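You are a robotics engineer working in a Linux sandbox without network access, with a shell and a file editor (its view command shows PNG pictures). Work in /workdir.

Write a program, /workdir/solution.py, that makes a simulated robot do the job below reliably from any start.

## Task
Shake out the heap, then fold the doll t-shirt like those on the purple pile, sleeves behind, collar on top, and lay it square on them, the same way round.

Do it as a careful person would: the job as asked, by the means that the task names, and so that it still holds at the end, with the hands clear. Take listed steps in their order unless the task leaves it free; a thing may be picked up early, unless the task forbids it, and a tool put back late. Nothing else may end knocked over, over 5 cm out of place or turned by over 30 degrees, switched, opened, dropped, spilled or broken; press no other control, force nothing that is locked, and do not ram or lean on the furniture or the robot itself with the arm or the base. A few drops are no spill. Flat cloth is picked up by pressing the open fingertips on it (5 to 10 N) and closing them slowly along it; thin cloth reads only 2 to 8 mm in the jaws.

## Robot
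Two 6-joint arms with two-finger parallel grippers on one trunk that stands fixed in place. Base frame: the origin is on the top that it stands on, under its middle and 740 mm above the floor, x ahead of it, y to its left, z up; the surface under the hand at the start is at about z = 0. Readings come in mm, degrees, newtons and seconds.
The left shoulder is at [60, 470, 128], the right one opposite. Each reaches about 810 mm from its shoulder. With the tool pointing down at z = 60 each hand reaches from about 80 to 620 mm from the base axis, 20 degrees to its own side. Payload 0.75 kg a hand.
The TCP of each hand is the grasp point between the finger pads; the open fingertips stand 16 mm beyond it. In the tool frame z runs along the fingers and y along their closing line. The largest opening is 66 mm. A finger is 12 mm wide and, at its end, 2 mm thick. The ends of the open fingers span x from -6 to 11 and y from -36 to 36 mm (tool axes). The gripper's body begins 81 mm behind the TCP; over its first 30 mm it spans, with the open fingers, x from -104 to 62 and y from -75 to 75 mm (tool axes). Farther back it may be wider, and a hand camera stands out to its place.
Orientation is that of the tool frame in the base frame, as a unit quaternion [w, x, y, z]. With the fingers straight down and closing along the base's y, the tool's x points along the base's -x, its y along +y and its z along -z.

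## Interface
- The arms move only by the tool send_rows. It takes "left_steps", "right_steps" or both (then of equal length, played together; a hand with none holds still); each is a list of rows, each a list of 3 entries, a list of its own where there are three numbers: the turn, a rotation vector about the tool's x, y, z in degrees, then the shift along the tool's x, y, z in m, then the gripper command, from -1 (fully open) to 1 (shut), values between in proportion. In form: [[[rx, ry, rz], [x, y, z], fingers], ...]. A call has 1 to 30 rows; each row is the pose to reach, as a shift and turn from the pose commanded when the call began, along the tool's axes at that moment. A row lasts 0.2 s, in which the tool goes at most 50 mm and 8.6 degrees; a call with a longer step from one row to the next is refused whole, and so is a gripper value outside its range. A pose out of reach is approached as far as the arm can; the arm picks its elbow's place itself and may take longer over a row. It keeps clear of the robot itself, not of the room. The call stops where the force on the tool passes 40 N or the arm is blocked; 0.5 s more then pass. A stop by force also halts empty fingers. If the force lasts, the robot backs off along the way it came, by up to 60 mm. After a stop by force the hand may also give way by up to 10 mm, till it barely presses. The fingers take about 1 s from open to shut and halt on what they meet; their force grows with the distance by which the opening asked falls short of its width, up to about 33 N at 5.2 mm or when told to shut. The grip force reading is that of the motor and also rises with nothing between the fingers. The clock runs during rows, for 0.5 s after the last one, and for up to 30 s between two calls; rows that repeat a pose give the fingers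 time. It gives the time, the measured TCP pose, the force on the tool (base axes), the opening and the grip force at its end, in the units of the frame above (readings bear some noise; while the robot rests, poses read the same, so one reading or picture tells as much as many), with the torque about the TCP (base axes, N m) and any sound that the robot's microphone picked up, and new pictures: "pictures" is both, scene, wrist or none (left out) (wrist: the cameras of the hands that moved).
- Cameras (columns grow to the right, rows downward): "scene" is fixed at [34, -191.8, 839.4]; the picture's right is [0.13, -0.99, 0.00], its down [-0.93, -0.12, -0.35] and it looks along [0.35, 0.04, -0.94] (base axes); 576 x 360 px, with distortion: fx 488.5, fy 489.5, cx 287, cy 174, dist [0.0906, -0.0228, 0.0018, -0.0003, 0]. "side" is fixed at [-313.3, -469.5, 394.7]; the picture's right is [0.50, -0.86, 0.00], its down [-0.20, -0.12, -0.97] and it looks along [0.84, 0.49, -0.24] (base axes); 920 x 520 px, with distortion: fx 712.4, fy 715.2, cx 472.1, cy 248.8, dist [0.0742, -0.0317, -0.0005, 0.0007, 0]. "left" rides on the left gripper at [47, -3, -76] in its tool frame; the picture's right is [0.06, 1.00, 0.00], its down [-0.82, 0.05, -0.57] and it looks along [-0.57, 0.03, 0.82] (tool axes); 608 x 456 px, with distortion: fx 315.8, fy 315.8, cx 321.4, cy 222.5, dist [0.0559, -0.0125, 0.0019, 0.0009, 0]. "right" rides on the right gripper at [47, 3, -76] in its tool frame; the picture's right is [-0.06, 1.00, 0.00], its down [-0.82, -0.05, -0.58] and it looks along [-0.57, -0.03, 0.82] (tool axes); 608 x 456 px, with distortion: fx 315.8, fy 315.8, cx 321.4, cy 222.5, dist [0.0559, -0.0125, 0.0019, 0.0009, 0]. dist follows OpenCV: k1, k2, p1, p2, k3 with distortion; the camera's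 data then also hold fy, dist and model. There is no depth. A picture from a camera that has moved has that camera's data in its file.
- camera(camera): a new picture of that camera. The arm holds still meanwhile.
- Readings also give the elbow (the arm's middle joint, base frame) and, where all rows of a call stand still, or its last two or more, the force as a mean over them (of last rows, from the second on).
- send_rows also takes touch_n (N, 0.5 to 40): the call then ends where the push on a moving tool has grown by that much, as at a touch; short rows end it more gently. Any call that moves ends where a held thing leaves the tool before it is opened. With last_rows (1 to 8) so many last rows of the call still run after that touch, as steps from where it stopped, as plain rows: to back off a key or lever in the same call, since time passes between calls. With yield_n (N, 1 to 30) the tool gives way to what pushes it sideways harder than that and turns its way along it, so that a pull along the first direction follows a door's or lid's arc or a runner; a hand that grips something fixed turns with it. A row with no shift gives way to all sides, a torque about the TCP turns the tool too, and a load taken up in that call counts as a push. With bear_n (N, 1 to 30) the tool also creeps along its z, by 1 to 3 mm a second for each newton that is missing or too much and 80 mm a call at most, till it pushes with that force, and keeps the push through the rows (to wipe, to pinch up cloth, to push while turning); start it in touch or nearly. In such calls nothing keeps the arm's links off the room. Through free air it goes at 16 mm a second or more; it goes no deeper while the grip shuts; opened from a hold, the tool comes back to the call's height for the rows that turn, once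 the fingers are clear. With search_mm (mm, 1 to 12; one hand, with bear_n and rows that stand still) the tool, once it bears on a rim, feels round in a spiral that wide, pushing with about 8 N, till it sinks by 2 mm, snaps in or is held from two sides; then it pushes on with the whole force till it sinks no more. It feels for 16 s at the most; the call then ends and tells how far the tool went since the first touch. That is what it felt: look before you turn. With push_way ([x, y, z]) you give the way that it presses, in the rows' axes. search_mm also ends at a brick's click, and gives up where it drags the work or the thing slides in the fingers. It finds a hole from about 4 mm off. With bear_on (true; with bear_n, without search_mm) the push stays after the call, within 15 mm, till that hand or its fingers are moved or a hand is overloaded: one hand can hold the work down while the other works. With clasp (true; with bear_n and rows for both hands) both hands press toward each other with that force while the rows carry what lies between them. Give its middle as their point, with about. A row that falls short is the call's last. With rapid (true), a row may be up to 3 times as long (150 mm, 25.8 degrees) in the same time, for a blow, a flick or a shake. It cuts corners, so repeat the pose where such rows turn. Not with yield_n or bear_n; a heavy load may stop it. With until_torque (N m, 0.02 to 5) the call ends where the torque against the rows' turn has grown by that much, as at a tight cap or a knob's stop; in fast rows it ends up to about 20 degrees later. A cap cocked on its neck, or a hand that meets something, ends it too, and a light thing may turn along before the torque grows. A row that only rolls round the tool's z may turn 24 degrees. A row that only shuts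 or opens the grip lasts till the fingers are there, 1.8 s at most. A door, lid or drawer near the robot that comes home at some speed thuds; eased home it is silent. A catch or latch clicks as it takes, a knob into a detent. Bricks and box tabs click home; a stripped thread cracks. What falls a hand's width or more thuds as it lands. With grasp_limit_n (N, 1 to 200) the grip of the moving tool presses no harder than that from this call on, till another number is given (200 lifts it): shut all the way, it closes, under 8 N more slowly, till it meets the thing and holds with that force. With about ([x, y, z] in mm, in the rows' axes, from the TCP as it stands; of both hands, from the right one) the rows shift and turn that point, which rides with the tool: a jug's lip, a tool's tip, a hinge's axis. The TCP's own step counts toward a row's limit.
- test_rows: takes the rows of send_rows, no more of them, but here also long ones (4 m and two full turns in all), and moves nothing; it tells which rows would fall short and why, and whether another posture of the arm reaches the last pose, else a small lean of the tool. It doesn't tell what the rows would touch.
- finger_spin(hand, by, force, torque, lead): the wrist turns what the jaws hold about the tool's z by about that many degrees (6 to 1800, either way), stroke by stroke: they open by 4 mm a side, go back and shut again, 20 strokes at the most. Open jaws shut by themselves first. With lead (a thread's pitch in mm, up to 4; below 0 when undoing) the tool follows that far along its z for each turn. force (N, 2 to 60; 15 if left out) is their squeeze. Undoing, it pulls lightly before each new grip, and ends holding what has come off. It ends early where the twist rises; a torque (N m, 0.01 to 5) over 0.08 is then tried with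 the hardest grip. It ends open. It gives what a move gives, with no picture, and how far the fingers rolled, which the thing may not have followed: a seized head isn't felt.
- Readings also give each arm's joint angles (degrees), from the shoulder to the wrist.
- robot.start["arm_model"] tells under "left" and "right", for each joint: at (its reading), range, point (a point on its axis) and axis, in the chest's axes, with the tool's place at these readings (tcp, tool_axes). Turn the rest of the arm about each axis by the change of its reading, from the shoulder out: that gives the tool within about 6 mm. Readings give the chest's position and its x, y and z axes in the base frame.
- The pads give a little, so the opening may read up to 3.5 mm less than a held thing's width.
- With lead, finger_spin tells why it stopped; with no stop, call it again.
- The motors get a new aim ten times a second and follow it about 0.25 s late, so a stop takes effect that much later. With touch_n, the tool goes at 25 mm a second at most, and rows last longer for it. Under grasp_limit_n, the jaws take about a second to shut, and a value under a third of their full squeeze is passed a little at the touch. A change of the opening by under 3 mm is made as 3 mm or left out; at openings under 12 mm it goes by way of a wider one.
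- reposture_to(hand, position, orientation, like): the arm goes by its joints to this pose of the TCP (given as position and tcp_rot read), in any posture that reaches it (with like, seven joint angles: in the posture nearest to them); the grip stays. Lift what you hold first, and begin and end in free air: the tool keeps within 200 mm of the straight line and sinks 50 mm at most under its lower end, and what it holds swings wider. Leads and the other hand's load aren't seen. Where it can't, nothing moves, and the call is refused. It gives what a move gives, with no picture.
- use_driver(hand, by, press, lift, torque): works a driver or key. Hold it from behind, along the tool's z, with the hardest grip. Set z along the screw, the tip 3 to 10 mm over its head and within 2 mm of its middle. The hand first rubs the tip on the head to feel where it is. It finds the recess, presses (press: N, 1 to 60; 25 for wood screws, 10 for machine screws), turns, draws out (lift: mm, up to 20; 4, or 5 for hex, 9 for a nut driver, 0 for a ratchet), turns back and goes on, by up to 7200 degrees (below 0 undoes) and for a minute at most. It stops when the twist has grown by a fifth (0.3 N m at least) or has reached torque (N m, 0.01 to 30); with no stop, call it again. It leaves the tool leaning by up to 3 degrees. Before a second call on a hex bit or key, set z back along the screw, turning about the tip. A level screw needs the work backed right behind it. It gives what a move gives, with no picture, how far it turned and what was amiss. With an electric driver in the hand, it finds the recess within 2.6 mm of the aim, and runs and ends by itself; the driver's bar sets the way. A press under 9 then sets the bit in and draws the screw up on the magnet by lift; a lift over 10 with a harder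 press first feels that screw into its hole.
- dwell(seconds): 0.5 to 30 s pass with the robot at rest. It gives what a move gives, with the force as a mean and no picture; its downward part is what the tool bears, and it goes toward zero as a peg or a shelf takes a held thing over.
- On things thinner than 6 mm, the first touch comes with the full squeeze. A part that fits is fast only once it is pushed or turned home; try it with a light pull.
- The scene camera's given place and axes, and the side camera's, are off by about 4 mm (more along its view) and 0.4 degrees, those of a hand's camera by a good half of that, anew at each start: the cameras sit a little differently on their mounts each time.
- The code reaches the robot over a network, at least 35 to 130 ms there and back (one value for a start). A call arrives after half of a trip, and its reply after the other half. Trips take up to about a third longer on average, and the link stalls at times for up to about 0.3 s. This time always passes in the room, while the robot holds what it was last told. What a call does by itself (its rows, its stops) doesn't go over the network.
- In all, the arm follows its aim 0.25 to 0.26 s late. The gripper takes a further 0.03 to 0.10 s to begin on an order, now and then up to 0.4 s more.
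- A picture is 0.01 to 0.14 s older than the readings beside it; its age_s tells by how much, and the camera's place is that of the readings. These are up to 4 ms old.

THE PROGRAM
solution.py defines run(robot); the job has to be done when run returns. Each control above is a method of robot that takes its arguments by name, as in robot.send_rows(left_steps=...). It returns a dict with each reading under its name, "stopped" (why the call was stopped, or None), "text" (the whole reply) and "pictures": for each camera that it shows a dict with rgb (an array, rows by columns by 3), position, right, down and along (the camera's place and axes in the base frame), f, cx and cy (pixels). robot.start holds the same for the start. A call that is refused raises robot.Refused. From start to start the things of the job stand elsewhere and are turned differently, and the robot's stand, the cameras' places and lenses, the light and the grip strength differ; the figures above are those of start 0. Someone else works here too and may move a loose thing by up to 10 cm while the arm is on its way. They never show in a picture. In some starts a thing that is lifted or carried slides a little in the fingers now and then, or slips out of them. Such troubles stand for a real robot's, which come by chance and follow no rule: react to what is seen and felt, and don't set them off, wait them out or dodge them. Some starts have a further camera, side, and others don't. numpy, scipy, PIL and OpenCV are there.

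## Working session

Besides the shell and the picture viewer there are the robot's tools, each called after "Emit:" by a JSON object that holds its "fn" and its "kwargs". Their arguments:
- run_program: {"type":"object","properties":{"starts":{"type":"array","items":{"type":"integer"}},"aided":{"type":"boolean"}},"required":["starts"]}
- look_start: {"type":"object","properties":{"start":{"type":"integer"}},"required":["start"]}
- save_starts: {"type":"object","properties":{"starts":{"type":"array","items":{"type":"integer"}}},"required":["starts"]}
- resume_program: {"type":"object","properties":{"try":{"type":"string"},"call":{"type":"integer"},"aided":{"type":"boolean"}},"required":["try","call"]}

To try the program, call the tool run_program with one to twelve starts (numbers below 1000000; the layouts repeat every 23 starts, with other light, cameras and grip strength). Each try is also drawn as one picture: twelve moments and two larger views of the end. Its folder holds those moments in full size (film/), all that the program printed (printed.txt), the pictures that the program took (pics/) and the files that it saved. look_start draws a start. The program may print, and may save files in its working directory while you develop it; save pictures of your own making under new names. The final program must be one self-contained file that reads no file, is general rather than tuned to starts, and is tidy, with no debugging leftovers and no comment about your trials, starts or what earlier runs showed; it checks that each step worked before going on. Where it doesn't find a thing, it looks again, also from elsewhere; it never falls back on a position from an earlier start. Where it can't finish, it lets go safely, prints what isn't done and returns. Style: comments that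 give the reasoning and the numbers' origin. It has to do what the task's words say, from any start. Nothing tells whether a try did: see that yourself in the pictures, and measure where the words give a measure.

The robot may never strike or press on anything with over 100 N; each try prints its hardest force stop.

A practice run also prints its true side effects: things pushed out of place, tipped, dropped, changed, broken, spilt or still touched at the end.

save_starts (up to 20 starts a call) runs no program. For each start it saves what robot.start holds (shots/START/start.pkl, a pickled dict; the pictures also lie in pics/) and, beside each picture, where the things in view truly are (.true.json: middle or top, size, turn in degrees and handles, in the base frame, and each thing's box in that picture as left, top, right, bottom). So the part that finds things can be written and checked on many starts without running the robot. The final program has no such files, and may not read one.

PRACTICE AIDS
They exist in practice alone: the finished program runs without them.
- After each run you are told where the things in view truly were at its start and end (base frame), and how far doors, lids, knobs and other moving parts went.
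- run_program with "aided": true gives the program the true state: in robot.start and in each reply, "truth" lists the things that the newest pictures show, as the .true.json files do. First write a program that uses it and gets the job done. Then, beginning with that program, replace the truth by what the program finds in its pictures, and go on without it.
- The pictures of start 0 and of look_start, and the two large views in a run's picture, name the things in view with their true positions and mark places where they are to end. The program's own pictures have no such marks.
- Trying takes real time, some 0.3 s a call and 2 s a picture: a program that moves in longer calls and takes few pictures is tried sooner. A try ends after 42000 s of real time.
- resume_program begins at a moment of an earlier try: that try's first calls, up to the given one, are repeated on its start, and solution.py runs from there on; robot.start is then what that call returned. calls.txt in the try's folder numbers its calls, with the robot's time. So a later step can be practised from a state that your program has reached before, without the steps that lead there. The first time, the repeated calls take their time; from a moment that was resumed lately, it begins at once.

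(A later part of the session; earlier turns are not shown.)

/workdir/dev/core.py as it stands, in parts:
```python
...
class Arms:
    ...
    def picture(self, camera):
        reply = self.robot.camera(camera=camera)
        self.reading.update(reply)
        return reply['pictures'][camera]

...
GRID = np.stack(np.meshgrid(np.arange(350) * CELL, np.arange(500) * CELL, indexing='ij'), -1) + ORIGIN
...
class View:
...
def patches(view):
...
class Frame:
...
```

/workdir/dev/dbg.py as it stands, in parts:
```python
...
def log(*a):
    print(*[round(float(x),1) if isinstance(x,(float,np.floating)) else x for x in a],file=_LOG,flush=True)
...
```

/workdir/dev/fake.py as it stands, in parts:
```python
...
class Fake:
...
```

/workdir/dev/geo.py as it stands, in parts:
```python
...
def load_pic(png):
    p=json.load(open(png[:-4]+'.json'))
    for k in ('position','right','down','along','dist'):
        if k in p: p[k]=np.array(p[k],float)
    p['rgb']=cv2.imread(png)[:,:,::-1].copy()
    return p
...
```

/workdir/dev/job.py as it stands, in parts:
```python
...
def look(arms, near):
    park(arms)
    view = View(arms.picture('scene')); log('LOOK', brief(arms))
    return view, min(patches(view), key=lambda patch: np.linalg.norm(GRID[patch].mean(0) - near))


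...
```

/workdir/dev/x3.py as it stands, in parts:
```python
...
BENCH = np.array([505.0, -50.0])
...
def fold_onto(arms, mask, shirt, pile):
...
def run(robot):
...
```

```bash
cd /workdir; cat dev/job.py; cat dev/dbg.py; cat dev/build.sh
```

```text
# ---------------------------------------------------------------- pinching and letting go
Grasp = namedtuple('Grasp', 'pose sweep cost')
PARK = {'left': Pose(np.array([300.0, 390.0, 190.0]), -20.0, UPRIGHT, 44.0),
        'right': Pose(np.array([380.0, -480.0, 190.0]), 0.0, UPRIGHT, 44.0)}


def grasp_options(hand, depth, end, closing, slack, width, need, inward=None, yaw=None):
    centres = end + np.stack(np.meshgrid(*[np.arange(-40.0, 41.0, 2.0)] * 2), -1).reshape(-1, 2)
    options = []
    for off in np.arange(-slack, slack + 1.0, 10.0):
        along, across = unit(closing + off), unit(closing + off + 90.0)
        line = np.linspace(-width / 2, width / 2, 12)[:, None] * along
        cost = np.linalg.norm(centres - end, axis=1) + 0.15 * abs(off) * (slack < 80)
        for side in (-11.0, 0.0, 11.0):
            under = sample(depth, centres[:, None] + line + side * across)
            cost += 2.0 * np.maximum(0.0, need - (under > 0).mean(1) * width) + 0.15 * under.max(1) * (slack >= 80)
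        centre = centres[cost.argmin()]
        sweep = 4.0 * along if inward is None else width / 2 * along * np.sign(along @ inward)
        for turn in (90.0, -90.0):
            twist = wrap(closing + off + turn - radial(hand, centre))
            facing = radial(hand, centre) + twist
            if abs(twist) > 148 or (yaw is not None and abs(wrap(facing - yaw)) > 90):
                continue
            for tilt in np.arange(-20.0, 46.0, 5.0):
                pose = Pose(at(centre, 0.0), facing, tilt * unit(facing), width)
                if (all(strain(hand, pose.shifted(STILL, z)) == 0 for z in (3.0, 35.0)) and room(hand, pose) > 15
                        and abs(wrist_angles(hand, pose)[2]) < 155):
                    options.append(Grasp(pose, sweep, cost.min() + 0.03 * abs(twist) + 0.004 * (tilt - 5.0) ** 2))
    return sorted(options, key=lambda grasp: grasp.cost)


def choose(options):
    if not all(options.values()):
        raise Halt('the shirt lies out of reach')
    if len(options) == 1:
        return {hand: found[0] for hand, found in options.items()}
    pairs = sorted(((a, b) for a in options['left'] for b in options['right']), key=lambda p: p[0].cost + p[1].cost)
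    for left, right in pairs[:3000]:
        if clearance(left.pose, right.pose) > 40:
            return {'left': left, 'right': right}
    raise Halt('the hands have no room side by side')


def park(arms):
    arms.move({hand: [pose.but(tip=at(pose.tip, max(pose.tip[2], 80.0))), PARK[hand]] for hand, pose in arms.pose.items()}, step=48)


def take(arms, mask, grasps):
    def above(pose):
        return [pose.shifted(STILL, 95.0), pose.shifted(STILL, 35.0)]
    for h, g in grasps.items(): log(' grasp', h, g.pose.tip[:2], g.pose.yaw, g.pose.lean, g.cost)
    if not arms.move({hand: above(grasp.pose) for hand, grasp in grasps.items()}):
        raise Halt('blocked on the way to the shirt')
    offsets, aims = {}, {}
    for hand, grasp in grasps.items():
        offsets[hand], match = hand_offset(arms.picture(hand), mask, grasp.pose.tip)
        log(' offset', hand, offsets[hand], match * 100)
        aims[hand] = grasp.pose.shifted(offsets[hand] - 3.0 * unit(radial(hand, grasp.pose.tip)))
    for attempt in range(3):
        arms.move({hand: [aim.shifted(STILL, 10.0)] for hand, aim in aims.items()})
        arms.pinch({hand: grasps[hand].sweep for hand in aims}); rep(arms, 'pinch', aims)
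        middle = GRID[mask].mean(0)
        aims = {hand: aim.shifted(6.0 * unit(heading(middle - aim.tip[:2]))).but(width=aim.width + 6.0)
                for hand, aim in aims.items() if arms.width(hand) < 0.9}
        if not aims:
            return offsets
        arms.move({hand: [arms.pose[hand].but(width=aim.width).shifted(STILL, 30.0), aim.shifted(STILL, 30.0)] for hand, aim in aims.items()})
    raise Halt('the fingers closed empty')


def carry(arms, ways, **options):
    if not arms.move(ways, **options) or min(arms.width(hand) for hand in ways) < 0.5:
        rep(arms, 'LOST')
        raise Halt('the shirt slipped')


def let_go(arms, ways, width=28.0, wipe=22.0):
    opened = {hand: arms.pose[hand].but(width=width) for hand in ways}
    arms.move({hand: [opened[hand], opened[hand].shifted(wipe * way, 2.0), opened[hand].shifted((wipe + 12.0) * way, 40.0)]
               for hand, way in ways.items()}, step=16)


def look(arms, near):
    park(arms)
    view = View(arms.picture('scene')); log('LOOK', brief(arms))
    return view, min(patches(view), key=lambda patch: np.linalg.norm(GRID[patch].mean(0) - near))


# ---------------------------------------------------------------- shaking out
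def abreast(centre, z, half, turn=0.0, yaws=(-90.0, 90.0), leans=(24.0, 24.0)):
    out = unit(90.0 + turn)
    return {hand: Pose(at(np.array(centre) + side * half * out, z), yaw + turn, -side * inward * out, 0.0)
            for hand, side, yaw, inward in zip(HANDS, (1, -1), yaws, leans)}


def together(*stations):
    return {hand: [station[hand] for station in stations] for hand in stations[0]}


def shake(arms):
    high = {hand: eased(hand, pose.shifted(STILL, 40.0)) for hand, pose in arms.pose.items()}
    carry(arms, {hand: [high[hand]] for hand in HANDS})
    carry(arms, {hand: [pose.shifted(STILL, z) for z in (-100.0, -100.0, 0.0, 0.0) * 2 + (-40.0,)] for hand, pose in high.items()},
          step=140, rapid=True, rest=2)



np.set_printoptions(precision=1,suppress=True,linewidth=220)
_LOG=open('log.txt','w')
def log(*a):
    print(*[round(float(x),1) if isinstance(x,(float,np.floating)) else x for x in a],file=_LOG,flush=True)
def truth(A,name='purple'):
    T=A.reading.get('truth')
    if not T: return None
    if isinstance(T,dict): T=T.get('things',T)
    T=[t for t in T if name in t['name']]
    return max(T,key=lambda t:t['centre'][2]) if T else None
def brief(A):
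    t=truth(A)
    return '' if t is None else f"oc={np.array(t['own_corners']).astype(int).tolist()} neck={np.array(t['neck']).astype(int).tolist()} open={t['lies_open']} top={t['top_z']}"
def rep(A,tag,hands=HANDS):
    s=f"{tag} t={A.reading['time']:.1f}"
    for h in hands:
        p=A.measured(h).tip; s+=f" | {h[0]} {p.round().astype(int)} e={(p-A.pose[h].tip).round().astype(int)} w={A.width(h)} j={np.round(A.reading[h+'_joint angles'][4:]).astype(int)}{wrist_angles(h,A.pose[h])[:3].round().astype(int)}"
    log(s)
PILES=[(313,-485,22),(398,-467,-22),(263,-432,6),(301,-444,8),(339,-481,-14),(325,-430,-2),(392,-432,-15),(437,-415,38),(375,-488,-17),(410,-411,29),(377,-479,-22),(390,-464,-21),(347,-470,11),(430,-455,25),(405,-473,-30),(336,-401,6),(386,-427,-27),(312,-421,-8),(418,-426,10),(444,-480,28),(371,-375,-20),(393,-377,-19),(307,-406,24)]
def layout(A):
    t=truth(A,'folded')
    return int(np.argmin([np.hypot(p[0]-t['centre'][0],p[1]-t['centre'][1]) for p in PILES]))
def note(reply):
    for l in reply['text'].split('\n'):
        if l.strip() and not l.startswith(('time','left_','right_','chest','pictures','left joints','right joints','stops so')): log('   TEXT',l[:200])
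def audit(A,rows):
    n=len(next(iter(rows.values())))
    P=[{h:rows[h][k] if h in rows else A.pose[h] for h in HANDS} for k in range(n)]
    c=[clearance(p['left'],p['right']) for p in P]; k=int(np.argmin(c))
    if c[k]<20: log('   NEAR',c[k],P[k]['left'].tip,P[k]['right'].tip)
    for h in rows:
        for name,f,lim in (('STRAIN',lambda p:strain(h,p),1),('ROOM',lambda p:-room(h,p),-15),('ROLL',lambda p:abs(wrist_angles(h,p)[2]),155)):
            p=max(rows[h],key=f)
            if f(p)>lim: log('   '+name,h,f(p),p.tip,p.yaw,p.lean)
cd /workdir; cat dev/core.py dev/dbg.py dev/job.py dev/$1.py > solution.py; python3 -c "import ast;ast.parse(open(\"solution.py\").read())"
```

```bash
cd /workdir; cat dev/x3.py
```

```text
SPREAD = Frame((315.0, 100.0), 90.0)
BENCH = np.array([505.0, -50.0])


def open_by_ends(arms, mask, cross):
    edge = outline(mask)
    spans = np.linalg.norm(edge[:, None] - edge, axis=-1)
    ends = sorted(edge[list(np.unravel_index(spans.argmax(), spans.shape))], key=lambda p: -p[1])
    depth = depth_map(mask)
    take(arms, mask, choose({hand: grasp_options(hand, depth, end, 0.0, 90.0, 42.0, 38.0, yaw=radial(hand, end)) for hand, end in zip(HANDS, ends)}))
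    left, right = (arms.pose[hand] for hand in HANDS)
    top = abreast((320, -45), 380, 172)
    carry(arms, {'right': [right.shifted(STILL, 70.0), abreast((360, -45), 250, 125)['right'], abreast((330, -45), 380, 125)['right'], top['right']],
                 'left': [left.shifted(STILL, 22.0), abreast((330, -45), 25, 70)['left'], abreast((330, -45), 115, 75)['left'], top['left']]})
    shake(arms); rep(arms, 'shaken'); log(brief(arms))
    goal = SPREAD if cross else Frame((470.0, -45.0), 0.0)
    leans = (-8.0, 0.0) if cross else (24.0, 24.0)
    way = [abreast((315, -70), 340, 172, turn, leans=(12.0, 12.0)) for turn in (30.0, 60.0)] if cross else []
    way += [abreast(goal.place([v, 0]), z, half, goal.angle, leans=leans) for v, z, half in ((-220, 300, 172), (-210, 230, 172), (5, 100, 172), (-105, 12, 176))]
    carry(arms, together(*way))
    let_go(arms, {'left': goal.left, 'right': -goal.left}, wipe=5.0)
    return goal


def edge_at(shirt, mask, across, end):
    edge = shirt.local(outline(mask))
    band = edge[np.abs(edge[:, 1] - across) < 5]
    if not len(band):
        raise Halt('no edge')
    return band[np.argmax(end * band[:, 0])]


def pull_hem(arms, mask, shirt):
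    depth = depth_map(mask)
    ends = {hand: edge_at(shirt, mask, side * 85.0, -1) for hand, side in zip(HANDS, (1, -1))}; log('hem', ends)
    take(arms, mask, choose({hand: grasp_options(hand, depth, shirt.place(end), shirt.angle, 20.0, 40.0, 34.0, shirt.ahead, shirt.angle - 90.0) for hand, end in ends.items()}))
    carry(arms, {hand: [arms.pose[hand].shifted(-10.0 * shirt.ahead, 28.0),
                        arms.pose[hand].shifted(-(ends[hand][0] + (368.0 if shirt.angle > 45 else 335.0)) * shirt.ahead, 24.0)] for hand in HANDS}, step=25)
    let_go(arms, {hand: -shirt.ahead for hand in HANDS}, 36.0, 6.0)


def lay_by_shoulders(arms, mask, shirt, out=120.0):
    depth = depth_map(mask)
    take(arms, mask, choose({hand: grasp_options(hand, depth, shirt.place(edge_at(shirt, mask, side * out, 1)), shirt.angle + side * 10.0, 20.0, 40.0, 32.0, -shirt.ahead, shirt.angle - 90.0)
                             for hand, side in zip(HANDS, (1, -1))}))
    half = np.linalg.norm(arms.pose['left'].tip[:2] - arms.pose['right'].tip[:2]) / 2 + 4.0
    yaws = (-80.0, -95.0)
    carry(arms, together({hand: pose.shifted(STILL, 70.0) for hand, pose in arms.pose.items()},
                         abreast((350, -45), 250, half, 0.0, yaws), abreast((320, -45), 380, half, 0.0, yaws)))
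    shake(arms); rep(arms, 'shaken'); log(brief(arms))
    hang = 338.0 - 0.4 * (half - 20.0) - 28.0
    way = [abreast((315, -45 - turn), 375 - 0.4 * turn, half, turn, yaws, (20.0, 10.0)) for turn in (30.0, 60.0)]
    way += [abreast(SPREAD.place([v, 0]), z, half, 90.0, yaws, leans) for v, z, leans in
            ((-325, hang + 45, (10.0, 0.0)), (-325, hang - 5, (10.0, 0.0)), (hang - 338 + 2, 14, (22.0, -20.0)))]
    carry(arms, together(*way)); rep(arms, 'laid')
    let_go(arms, {hand: SPREAD.ahead for hand in HANDS}, 36.0, 8.0)


def tuck(arms, mask, shirt, side, top):
    depth, out = depth_map(mask), side * shirt.left
    spots = {'left': (-42.0, 86.0), 'right': (-320.0, 80.0)}
    offsets = take(arms, mask, choose({hand: grasp_options(hand, depth, shirt.place([v, side * u]), shirt.angle + 90, 0.0, 40.0, 36.0, None, yaw)
                                       for (hand, (v, u)), yaw in zip(spots.items(), (-90.0, 90.0))}))
    ways = {}
    for hand, apart in zip(HANDS, (3.0, -3.0)):
        pose = arms.pose[hand]
        v, u = shirt.local(arms.measured(hand).tip[:2] - offsets[hand]); log(' from', hand, v, u)
        ways[hand] = [pose.but(tip=at(shirt.place([v + apart, u + side * du]) + offsets[hand], z), lean=pose.lean - roll * out)
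                      for du, z, roll in ((-30, 40, 0), (-0.9 * top, 0.85 * top, 10), (-top - 10, top, 25), (-0.85 * top, 0.85 * top, 30), (-52, 55, 40), (-24, 24, 45), (-16, 16, 45))]
    carry(arms, {hand: way[:3] for hand, way in ways.items()}, step=25)
    if 'side' in arms.robot.start['pictures']: arms.picture('side')
    carry(arms, {hand: way[3:] for hand, way in ways.items()}, step=20); rep(arms, 'tucked')
    slip_off(arms, {hand: out for hand in HANDS})


def slip_off(arms, backs, width=30.0):
    ways = {}
    for hand, back in backs.items():
        pose = arms.pose[hand]
        upper = pose.axes[:, 1] * np.sign(pose.axes[2, 1])
        opened = pose.but(tip=pose.tip + 0.4 * width * abs(upper[2]) * upper, width=width)
        ways[hand] = [opened, opened.shifted(24.0 * back, 14.0), opened.shifted(26.0 * back, 50.0)]
    arms.move(ways, step=12)


def piles(arms):
    T=arms.reading['truth']; T=T.get('things',T) if isinstance(T,dict) else T
    T=sorted([t for t in T if 'folded' in t['name']],key=lambda t:-t['centre'][2])
    log('PILES',[(t['centre'],t['yaw']+90) for t in T])
    return Frame(T[0]['centre'][:2],T[0]['yaw']+90)


def fetch(arms, pile, angle):
    goal = Frame(BENCH, angle)
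    corner = Frame((BENCH[0] + 10, min(-390.0, pile.origin[1] + 50)), 0.0)
    frames = [pile.toward(corner, part) for part in np.linspace(0, 1, 9)] + [corner.toward(goal, part) for part in np.linspace(0, 1, 13)[1:]]
    def on(f, z): return Pose(at(f.place([-20.0, -20.0]), z), f.angle + 45.0, UPRIGHT, 66.0)
    arms.move({'right': [on(pile, 130), on(pile, 48)]})
    arms.play({'right': [eased('right', on(pile, 48))] * 6}, bear_n=8.0); z = arms.pose['right'].tip[2]
    arms.play({'right': [eased('right', on(f, z)) for f in frames[1:] + frames[-1:]]}, bear_n=8.0); rep(arms, 'slid', ['right'])
    arms.move({'right': [on(goal, 120)]})


def fold_onto(arms, mask, shirt, pile):
    edge, depth = shirt.local(outline(mask)), depth_map(mask)
    crease = edge[:, 0].max() - 186.0
    band = edge[np.abs(edge[:, 0] - crease) < 10][:, 1]; log('strip', edge.min(0), edge.max(0), band.min(), band.max())
    spots = {'left': band.max() - 22.0, 'right': band.min() + 22.0}
    take(arms, mask, choose({hand: grasp_options(hand, depth, shirt.place([crease, u]), shirt.angle, 0.0, 44.0, 40.0, None, 0.0) for hand, u in spots.items()}))
    start = dict(arms.pose)
    held = Frame((start['left'].tip[:2] + start['right'].tip[:2]) / 2, shirt.angle)

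    def station(frame, z, roll=0.0):
        turn = wrap(frame.angle - held.angle)
        turning = np.array([unit(turn), unit(turn + 90.0)])
        return {hand: Pose(at(frame.place(1.04 * held.local(pose.tip[:2])), z), pose.yaw + turn, pose.lean @ turning + roll * frame.ahead - turn / 90 * (hand == 'right') * 24 * frame.left, 0.0) for hand, pose in start.items()}
    def over(v): return Frame(pile.place([v, 0]), pile.angle)
    side = 'side' in arms.robot.start['pictures']
    carry(arms, together(station(held, 100), station(held, 235)), step=30, rest=2)
    if side: arms.picture('side')
    carry(arms, together(*[station(held.toward(over(70), part), 235, 20 * part) for part in (0.25, 0.5, 0.75, 1.0)]), step=30, rest=3)
    if side: arms.picture('side')
    carry(arms, together(*[station(over(v), z, roll) for v, z, roll in ((70, 195, 20), (10, 130, 30), (-45, 80, 35), (-70, 62, 35))]), step=20); rep(arms, 'laid')
    if side: arms.picture('side')
    slip_off(arms, {hand: -pile.ahead for hand in HANDS}, 36.0)


def run(robot):
    arms = Arms(robot); n = layout(arms); cross = n % 2; top = (110.0, 135.0)[n // 2 % 2]; log('layout', n, cross, top)
    home = Frame(PILES[n][:2], PILES[n][2])
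    try:
        view, mask = look(arms, truth(arms)['centre'][:2])
        goal = open_by_ends(arms, mask, cross)
        near = goal.place([-150, 0])
        view, mask = look(arms, near)
        shirt, misfit = fit_edges(mask, YOKE, goal); log('yoke', shirt.origin, shirt.angle, misfit)
        if misfit > 5: raise Halt('no yoke')
        pull_hem(arms, mask, shirt)
        view, mask = look(arms, near)
        if not cross:
            shirt, misfit = fit_edges(mask, YOKE, goal); log('yoke', shirt.origin, shirt.angle, misfit)
            lay_by_shoulders(arms, mask, shirt)
            view, mask = look(arms, (315, -70))
        shirt, misfit = fit_edges(mask, BODY); log('body', shirt.origin, shirt.angle, misfit)
        if misfit > 6: raise Halt('not flat')
        for side in (-1, 1):
            tuck(arms, mask, shirt, side, top)
            view, mask = look(arms, (315, -70))
        fetch(arms, home, 0.0)
        view, mask = look(arms, (315, -70))
        fold_onto(arms, mask, shirt, piles(arms))
        look(arms, BENCH); piles(arms)
    except Halt as why:
        print('halt', why); log('HALT', why)
```

```bash
cd /workdir; ls runs | tail -12; tail -5 runs/019_start0/calls.txt | cut -c1-220; ls runs/019_start0 runs/019_start0/pics | tail -30; tail -12 runs/019_start0/log.txt | cut -c1-260; cat dev/show.py dev/sheet.py dev/geo.py dev/fake.py dev/f3.py
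```

```text
018_start19
018_start2
018_start3
018_start8
019_start0
019_start1
019_start10
019_start11
019_start2
019_start3
019_start4
019_start5
59 127.8 s send_rows
60 132.7 s send_rows
61 134.0 s send_rows
62 136.9 s send_rows
63 137.0 s camera
020_left.json
020_left.png
021_right.json
021_right.png
029_scene.json
029_scene.png
031_left.json
031_left.png
032_right.json
032_right.png
045_scene.json
045_scene.png
047_left.json
047_left.png
048_right.json
048_right.png
054_side.json
054_side.png
060_scene.json
060_scene.png
062_left.json
062_left.png
063_right.json
063_right.png
068_side.json
068_side.png
073_scene.json
073_scene.png
080_scene.json
080_scene.png
 offset left [-2.  4.] 96.9
 offset right [ 2. -4.] 97.0
pinch t=111.4 | l [227  53   0] e=[11 -5  7] w=3.7 j=[  2  50 -20][-2 51 20] | r [ 242 -218    4] e=[4 8 7] w=5.1 j=[ 11  37 -52][ 12  37 -53]
 from left -52.3 78.3
 from right -314.8 81.3
tucked t=116.8 | l [248  53  19] e=[ 5 -4  3] w=3.4 j=[-57  57  36][ 57  57 -36] | r [ 259 -215   20] e=[1 5 4] w=2.7 j=[-66  40  36][-66  40  36]
   ROOM left -7.0 [222.9  55.6  72. ] -87.0 [45.2 -2.6]
   ROOM left -7.0 [222.9  55.6  80. ] -87.0 [45.2 -2.6]
LOOK oc=[[255, -240, 2], [394, -224, 2], [334, 24, 1], [278, 43, 1]] neck=[322, 93, 2] open=0.57 top=35.0
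slid t=132.7 | r [497 -80  35] e=[ 12 -10   7] w=65.3 j=[ 0 81 -2][ 0 81 -2]
LOOK oc=[[255, -240, 2], [394, -224, 2], [334, 24, 1], [278, 43, 1]] neck=[322, 93, 2] open=0.57 top=35.0
PILES []
"""show.py run-prefix starts(comma or all) first count [res cols box]: rectified scene pictures of each try"""
import sys,glob,re,os
sys.path.insert(0,'/workdir/dev')
from geo import *; from mont import mont
pre=sys.argv[1]; st=sys.argv[2]; first=int(sys.argv[3]); n=int(sys.argv[4]); res=float(sys.argv[5]) if len(sys.argv)>5 else 2.0
cols=int(sys.argv[6]) if len(sys.argv)>6 else n
box=eval(sys.argv[7]) if len(sys.argv)>7 else (70,550,-300,180)
ims=[];lab=[]
for d in sorted(glob.glob(f'/workdir/runs/{pre}*'),key=lambda d:(d.split('/')[-1][:3],int(d.split('start')[-1]))):
    if st!='all' and d.split('start')[-1] not in st.split(','): continue
    fs=sorted(glob.glob(d+'/pics/*_scene.png'))[1:][first:][:n]
    for k in range(n):
        if k<len(fs):
            im=ortho(load_pic(fs[k]),*box,3,res)[:,:,::-1]; im=(255*(im/255.)**.7).astype(np.uint8)
            ims.append(im); lab.append(d.split('start')[-1]+':'+fs[k].split('/')[-1][:3])
        elif fs: ims.append(np.zeros((4,4,3),np.uint8)); lab.append('')
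cv2.imwrite('/workdir/view/a.png',mont(ims,cols,1,lab))
"""sheet.py run nscene nside [res box crop]: last rectified scene pictures and last side pictures of a try"""
import sys,glob
sys.path.insert(0,'/workdir/dev')
from geo import *; from mont import mont
d=f'/workdir/runs/{sys.argv[1]}/pics/'; a,b=int(sys.argv[2]),int(sys.argv[3])
res=float(sys.argv[4]) if len(sys.argv)>4 else 1.2
box=eval(sys.argv[5]) if len(sys.argv)>5 else (130,530,-310,130)
crop=eval(sys.argv[6]) if len(sys.argv)>6 else (20,560,30,520)
fs=sorted(glob.glob(d+'*scene.png'))[-a:] if a else []; gs=sorted(glob.glob(d+'*side.png'))[-b:] if b else []
ims=[ortho(load_pic(f),*box,3,res)[:,:,::-1] for f in fs]
w=int((box[3]-box[2])/res)
ims+=[cv2.resize(cv2.imread(f)[crop[2]:crop[3],crop[0]:crop[1]],(w,w*(crop[3]-crop[2])//(crop[1]-crop[0])),interpolation=cv2.INTER_AREA) for f in gs]
ims=[(255*(im/255.)**.7).astype(np.uint8) for im in ims]
cv2.imwrite('/workdir/view/a.png',mont(ims,4,1,[f[f.rindex('/')+1:][:3] for f in fs+gs]))
import numpy as np, cv2, json, pickle, glob
def load_pic(png):
    p=json.load(open(png[:-4]+'.json'))
    for k in ('position','right','down','along','dist'):
        if k in p: p[k]=np.array(p[k],float)
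    p['rgb']=cv2.imread(png)[:,:,::-1].copy()
    return p
def project(p,P):
    d=np.asarray(P,float)-p['position']
    z=d@p['along']; z=np.where(z<1,1,z)
    x=d@p['right']/z; y=d@p['down']/z
    k1,k2,p1,p2,k3=p.get('dist',np.zeros(5))
    r2=np.minimum(x*x+y*y,2.5)
    s=1+k1*r2+k2*r2*r2+k3*r2**3
    xd=x*s+2*p1*x*y+p2*(r2+2*x*x); yd=y*s+p1*(r2+2*y*y)+2*p2*x*y
    return np.stack([p['cx']+p['f']*xd,p['cy']+p.get('fy',p['f'])*yd],-1)
def ortho(p,x0=0,x1=720,y0=-680,y1=400,z=0,res=1.0,interp=cv2.INTER_CUBIC):
    X,Y=np.meshgrid(np.arange(x1,x0,-res),np.arange(y1,y0,-res),indexing='ij')
    uv=project(p,np.stack([X,Y,np.full_like(X,z,dtype=float)],-1)).astype(np.float32)
    return cv2.remap(p['rgb'],uv[...,0],uv[...,1],interp)
def grid(im,x1,y1,res,step=100):
    im=im.copy()
    h,w=im.shape[:2]
    for x in range(-1000,1000,step):
        r=int((x1-x)/res)
        if 0<=r<h: cv2.line(im,(0,r),(w,r),(0,255,255),1); cv2.putText(im,str(x),(2,r-2),0,.45,(255,255,255),1)
    for y in range(-1000,1000,step):
        c=int((y1-y)/res)
        if 0<=c<w: cv2.line(im,(c,0),(c,h),(0,255,255),1); cv2.putText(im,str(y),(c+2,12),0,.45,(255,255,255),1)
    return im
"""Kinematic dry run with synthetic pictures: checks code paths, reach and clearances."""
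import sys,pickle,os,time,numpy as np,cv2
from scipy.spatial.transform import Rotation as Rot
os.chdir('/tmp'); src=open('/workdir/solution.py').read(); S={}; exec(compile(src,'solution.py','exec'),S)
class Fake:
    class Refused(Exception): pass
    def __init__(s,n):
        s.start=pickle.load(open(f'/workdir/shots/{n}/start.pkl','rb')); s.r={k:v for k,v in s.start.items() if k!='truth'}; s.t=0
    def send_rows(s,**k):
        for h in ('left','right'):
            rows=k.get(h+'_steps')
            if not rows: continue
            assert len(rows)<=30
            w,x,y,z=s.r[h+'_tcp_rot']; R=Rot.from_quat([x,y,z,w]); p=np.array(s.r[h+'_position']); lp,lR=p,R; m=3 if k.get('rapid') else 1
            for rv,d,g in rows:
                q=p+R.apply(np.array(d)*1000); Q=R*Rot.from_rotvec(np.radians(rv))
                assert np.linalg.norm(q-lp)<=50*m and np.degrees((lR.inv()*Q).magnitude())<=8.6*m,(h,np.linalg.norm(q-lp),np.degrees((lR.inv()*Q).magnitude()))
                lp,lR=q,Q
            if 'bear_n' in k: lp=lp-[0,0,7]
            x,y,z,w=lR.as_quat(); s.r[h+'_position']=lp.tolist(); s.r[h+'_tcp_rot']=[w,x,y,z]; s.r[h+'_grip_width']=max(3,33*(1-g)); n=len(rows)
        s.t+=.2*n+.6
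        return dict(s.r,stopped=None,text='',time=s.t)
    def camera(s,camera): return dict(s.r,time=s.t,pictures={camera:s.start['pictures'].get(camera)})
def shape(frame,pts):
    m=np.zeros(S['GRID'].shape[:2],np.uint8); P=(frame.place(pts)-S['ORIGIN'])/S['CELL']
    cv2.fillPoly(m,[P[:,::-1].round().astype(np.int32)],1); return m>0
half=[(-9,18),(0,41),(-33,105),(-75,203),(-146,176),(-135,128),(-338,128)]
FULL=S['mirrored'](half)+half
from fake import *
import sys
n=int(sys.argv[1]); cross=int(sys.argv[2])
R=Fake(n); A=S['Arms'](R); F=S['Frame']; S['hand_offset']=lambda *a:(np.zeros(2),1.); park=lambda:S['park'](A)
park(); v=S['View'](R.start['pictures']['scene']); m=max(S['patches'](v),key=lambda p:S['GRID'][p].mean(0)[1])
g=S['open_by_ends'](A,m,cross); park()
SH=[(max(a,-215),b) for a,b in FULL]
S['pull_hem'](A,shape(g,SH),g); park()
if not cross: S['lay_by_shoulders'](A,shape(g,FULL),g); park()
f=S['SPREAD']; P=S['PILES'][n]; P=F(P[:2],P[2])
for side in (-1,1): S['tuck'](A,shape(f,FULL),f,side,135.); park()
S['fetch'](A,P,0.); park()
S['fold_onto'](A,shape(f,[(0,80),(-338,76),(-338,-76),(0,-80)]),f,F(S['BENCH'],0)); park()
print('sim',R.t); print(open('log.txt').read())
```

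```bash
cd /workdir; python3 -c "
import json
d=json.load(open('shots/0/pics/000_scene.true.json'))
print(json.dumps(d)[:3500])"; nproc; free -g
```

```text
{"time_s": 0.0, "things": [{"name": "purple doll t-shirt", "centre": [400.0, -124.0, 21.0], "corners": [[324.0, -51.0, 10.0], [357.0, -231.0, 14.0], [522.0, -165.0, 4.0], [403.0, -42.0, 27.0]], "top_z": 62.0, "own_corners": [[365.0, -219.0, 2.0], [409.0, -189.0, 21.0], [513.0, -172.0, 3.0], [336.0, -48.0, 1.0]], "lies_open": 0.26, "neck": [491.0, -126.0, 8.0], "box": [227, 89, 331, 193]}, {"name": "scrap tray", "centre": [235.0, 200.0, 11.0], "size": [85.0, 70.0, 22.0], "yaw": -86.0, "tilt": 0, "foot_top_z": [0.0, 22.0], "box": [44, 188, 106, 233]}, {"name": "blue eye", "centre": [314.0, 317.0, 64.0], "size": [24.0, 24.0, 35.0], "yaw": -90.0, "tilt": 0, "foot_top_z": [47.0, 82.0], "box": [-4, 140, 7, 148]}, {"name": "folded doll t-shirt", "centre": [313.0, -485.0, 30.0], "size": [163.0, 178.0, 20.0], "yaw": -68.0, "tilt": 0, "foot_top_z": [20.0, 40.0], "box": [422, 167, 540, 268]}, {"name": "folded doll t-shirt", "centre": [319.0, -473.0, 10.0], "size": [163.0, 178.0, 20.0], "yaw": -70.0, "tilt": 0, "foot_top_z": [-2.0, 22.0], "box": [416, 166, 472, 267]}]}
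2
               total        used        free      shared  buff/cache   available
Mem:               3           0           3           0           0           3
Swap:              0           0           0
```

```bash
cd /workdir; python3 dev/sheet.py 019_start0 3 1 1.5 "(130,680,-400,180)"; python3 - <<'E'
import cv2
a=cv2.imread('/workdir/view/a.png'); print(a.shape)
E
tail -8 runs/019_start0/printed.txt | cut -c1-400; ls runs/019_start0
```

```text
(367, 1548, 3)
  File "solution.py", line 648, in run
    fold_onto(arms, mask, shirt, piles(arms))
                                 ~~~~~^^^^^^
  File "solution.py", line 587, in piles
    return Frame(T[0]['centre'][:2],T[0]['yaw']+90)
                 ~^^^
IndexError: list index out of range
calls.txt
film
film.png
log.txt
pics
printed.txt
solution.py
```

View /workdir/view/a.png

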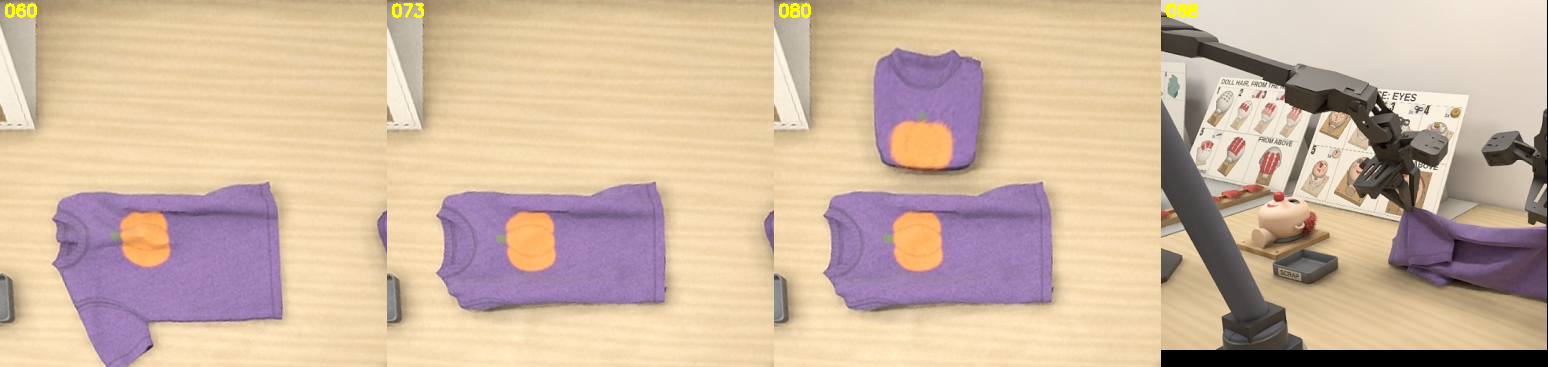

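```bash
cd /workdir; python3 dev/show.py 019 0,2,10,4 0 3 1.3 6 "(110,550,-270,180)"; grep -h "yoke\|body" runs/019_start{0,2,10}/log.txt
```

```text
yoke [459.  -78.2] -1.0 1.4
yoke [355.  -63.7] 2.0 1.1
body [304.6 104.9] 93.0 3.1
yoke [457.  -77.7] 2.0 2.5
yoke [348.9 -68.9] 7.0 1.3
body [80.  55.4] 151.0 8.4
yoke [475.  -65.8] 1.0 1.4
yoke [370.9 -44.4] 10.0 1.0
body [308.6 102.3] 94.0 2.8
```

View /workdir/view/a.png

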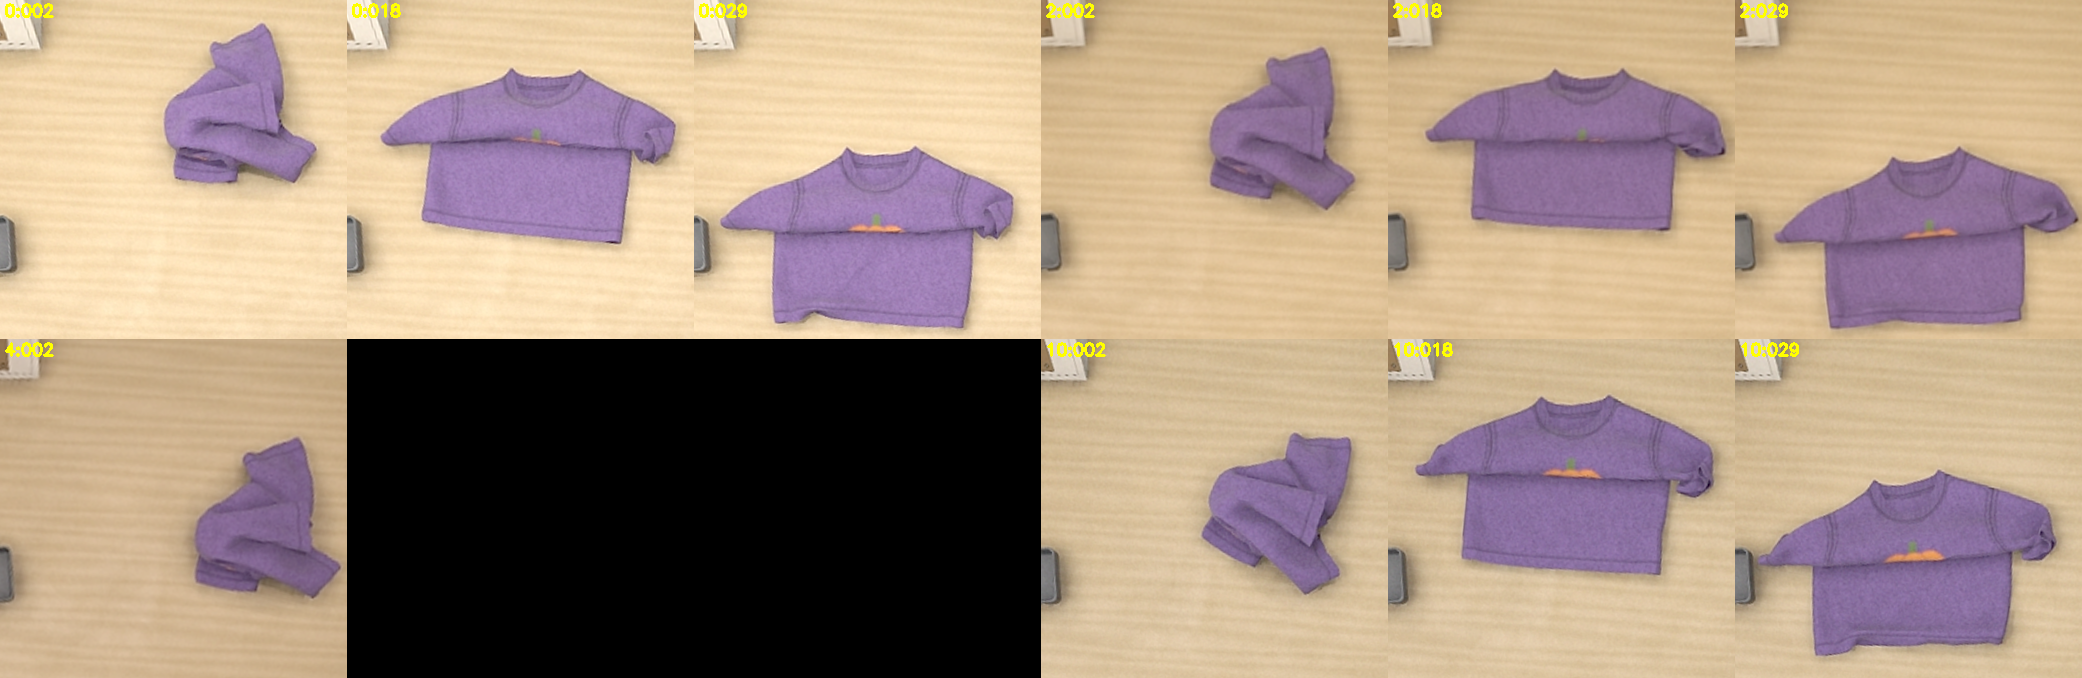

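```bash
cd /workdir
python3 - <<'E'
s=open('/workdir/dev/x3.py').read()
s=s[:s.index('def run(robot):')]+'''def run(robot):
    arms = Arms(robot)
    view = View(robot.start['pictures']['scene'])
    mask = min(patches(view), key=lambda patch: np.linalg.norm(GRID[patch].mean(0) - (315, -70)))
    robot.start['pictures']['side'] = None
    try:
        fold_onto(arms, mask, Frame((304.6, 104.9), 93.0), Frame((503.0, -55.0), -2.0))
        look(arms, BENCH); arms.picture('side'); log(arms.reading.get('truth'))
    except Halt as why:
        print('halt', why); log('HALT', why)
'''
open('/workdir/dev/x4.py','w').write(s)
E
sh dev/build.sh x4; cat > dev/f4.py <<'E'
from fake import *
from geo import load_pic
R=Fake(0); A=S['Arms'](R); S['hand_offset']=lambda *a:(np.zeros(2),1.); S['park'](A)
R.start.update(R.r); R.start['pictures']['scene']=load_pic(sys.argv[1]); R.t=0
S['run'](R); print('sim',R.t); print(open('log.txt').read())
E
cd dev; python3 f4.py /workdir/runs/019_start0/pics/080_scene.png
```

```text
sim 24.000000000000004
strip [-341.3  -84.9] [-1.  94.2] -74.2 87.0
 grasp left [249.5 -85.2] 3.0 [35.   1.8] 5.8
 grasp right [366.6 -79.1] 3.0 [-5.  -0.3] 1.9
 offset left [0. 0.] 100.0
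 offset right [0. 0.] 100.0
pinch t=7.6 | l [248 -78   3] e=[0 0 7] w=3 j=[  0 109  63][ 37  73 -98] | r [364 -77   3] e=[0 0 7] w=3 j=[  0 111  36][ 4 71 46]
laid t=18.2 | l [438   8  69] e=[0 0 7] w=3 j=[  0 109  63][13 18 29] | r [ 428 -113   69] e=[0 0 7] w=3 j=[  0 111  36][-17  18 153]
   ROLL right 156.1 [ 410.2 -112.9   79.3] -92.0 [30.3 23.5]
LOOK 
None
```

Emit:
{"fn": "resume_program", "kwargs": {"try": "019_start0", "call": 63, "aided": true}}

```text
start 0: the program ran to its end; ended at 164 s after 15 calls; force stops 0; side effects: doll pile was pushed out of place; picture: runs/020_start0/film.png
truly, at the start (base frame, mm): purple doll t-shirt middle [400.0, -124.0, 21.0], its own corners (two of the hem, then the upper outer ends) [[365.0, -219.0, 2.0], [409.0, -189.0, 21.0], [513.0, -172.0, 3.0], [336.0, -48.0, 1.0]], the middle of its top edge [491.0, -126.0, 8.0], 26% lying open; scrap tray middle [235.0, 200.0, 11.0], turned -86.0 degrees; blue eye middle [314.0, 317.0, 64.0], turned -90.0 degrees; folded doll t-shirt middle [313.0, -485.0, 30.0], turned -68.0 degrees; folded doll t-shirt middle [319.0, -473.0, 10.0], turned -70.0 degrees
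truly, at the end (base frame, mm): purple doll t-shirt middle [496.0, -60.0, 50.0], its own corners (two of the hem, then the upper outer ends) [[560.0, 17.0, 46.0], [535.0, -119.0, 45.0], [537.0, -67.0, 50.0], [565.0, 39.0, 1.0]], the middle of its top edge [576.0, -99.0, 42.0], 36% lying open; blue eye middle [314.0, 317.0, 64.0], turned -90.0 degrees; scrap tray middle [235.0, 200.0, 11.0], turned -86.0 degrees; leaflet middle [589.0, 335.0, 133.0], turned -90.0 degrees
```

```bash
cd /workdir; cut -c1-200 runs/020_start0/log.txt | head -20; python3 dev/sheet.py 020_start0 1 4 0.8 "(330,680,-260,140)" "(200,760,40,460)"
```

```text
strip [-341.3  -84.8] [-1.  94.2] -73.4 87.0
 grasp left [249.5 -85.2] 3.0 [35.   1.8] 5.8
 grasp right [365.7 -79.1] 3.0 [-5.  -0.3] 1.9
 offset left [ 6. -0.] 100.0
 offset right [12. -0.] 96.4
pinch t=146.3 | l [262 -82   8] e=[ 8 -4  7] w=4.1 j=[-38  74  96][ 37  74 -97] | r [375 -83   7] e=[ 0 -5  7] w=8.2 j=[ 3 72 46][ 4 72 45]
laid t=157.8 | l [450  13  50] e=[ 12   3 -12] w=3.7 j=[-13  18 -30][12 18 30] | r [ 425 -119   54] e=[-3 -3 -8] w=7.1 j=[-21  17 156][-17  18 153]
   ROLL right 155.6 [ 410.  -115.6   79.3] -92.0 [30.3 23.5]
LOOK oc=[[560, 17, 46], [535, -119, 45], [537, -67, 50], [565, 39, 1]] neck=[576, -99, 42] open=0.36 top=73.0
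[{'name': 'purple doll t-shirt', 'centre': [496.0, -60.0, 50.0], 'corners': [[403.0, -127.0, 56.0], [559.0, -164.0, 37.0], [569.0, 57.0, 18.0], [445.0, 33.0, 56.0]], 'top_z': 73.0, 'own_corners': [[56
```

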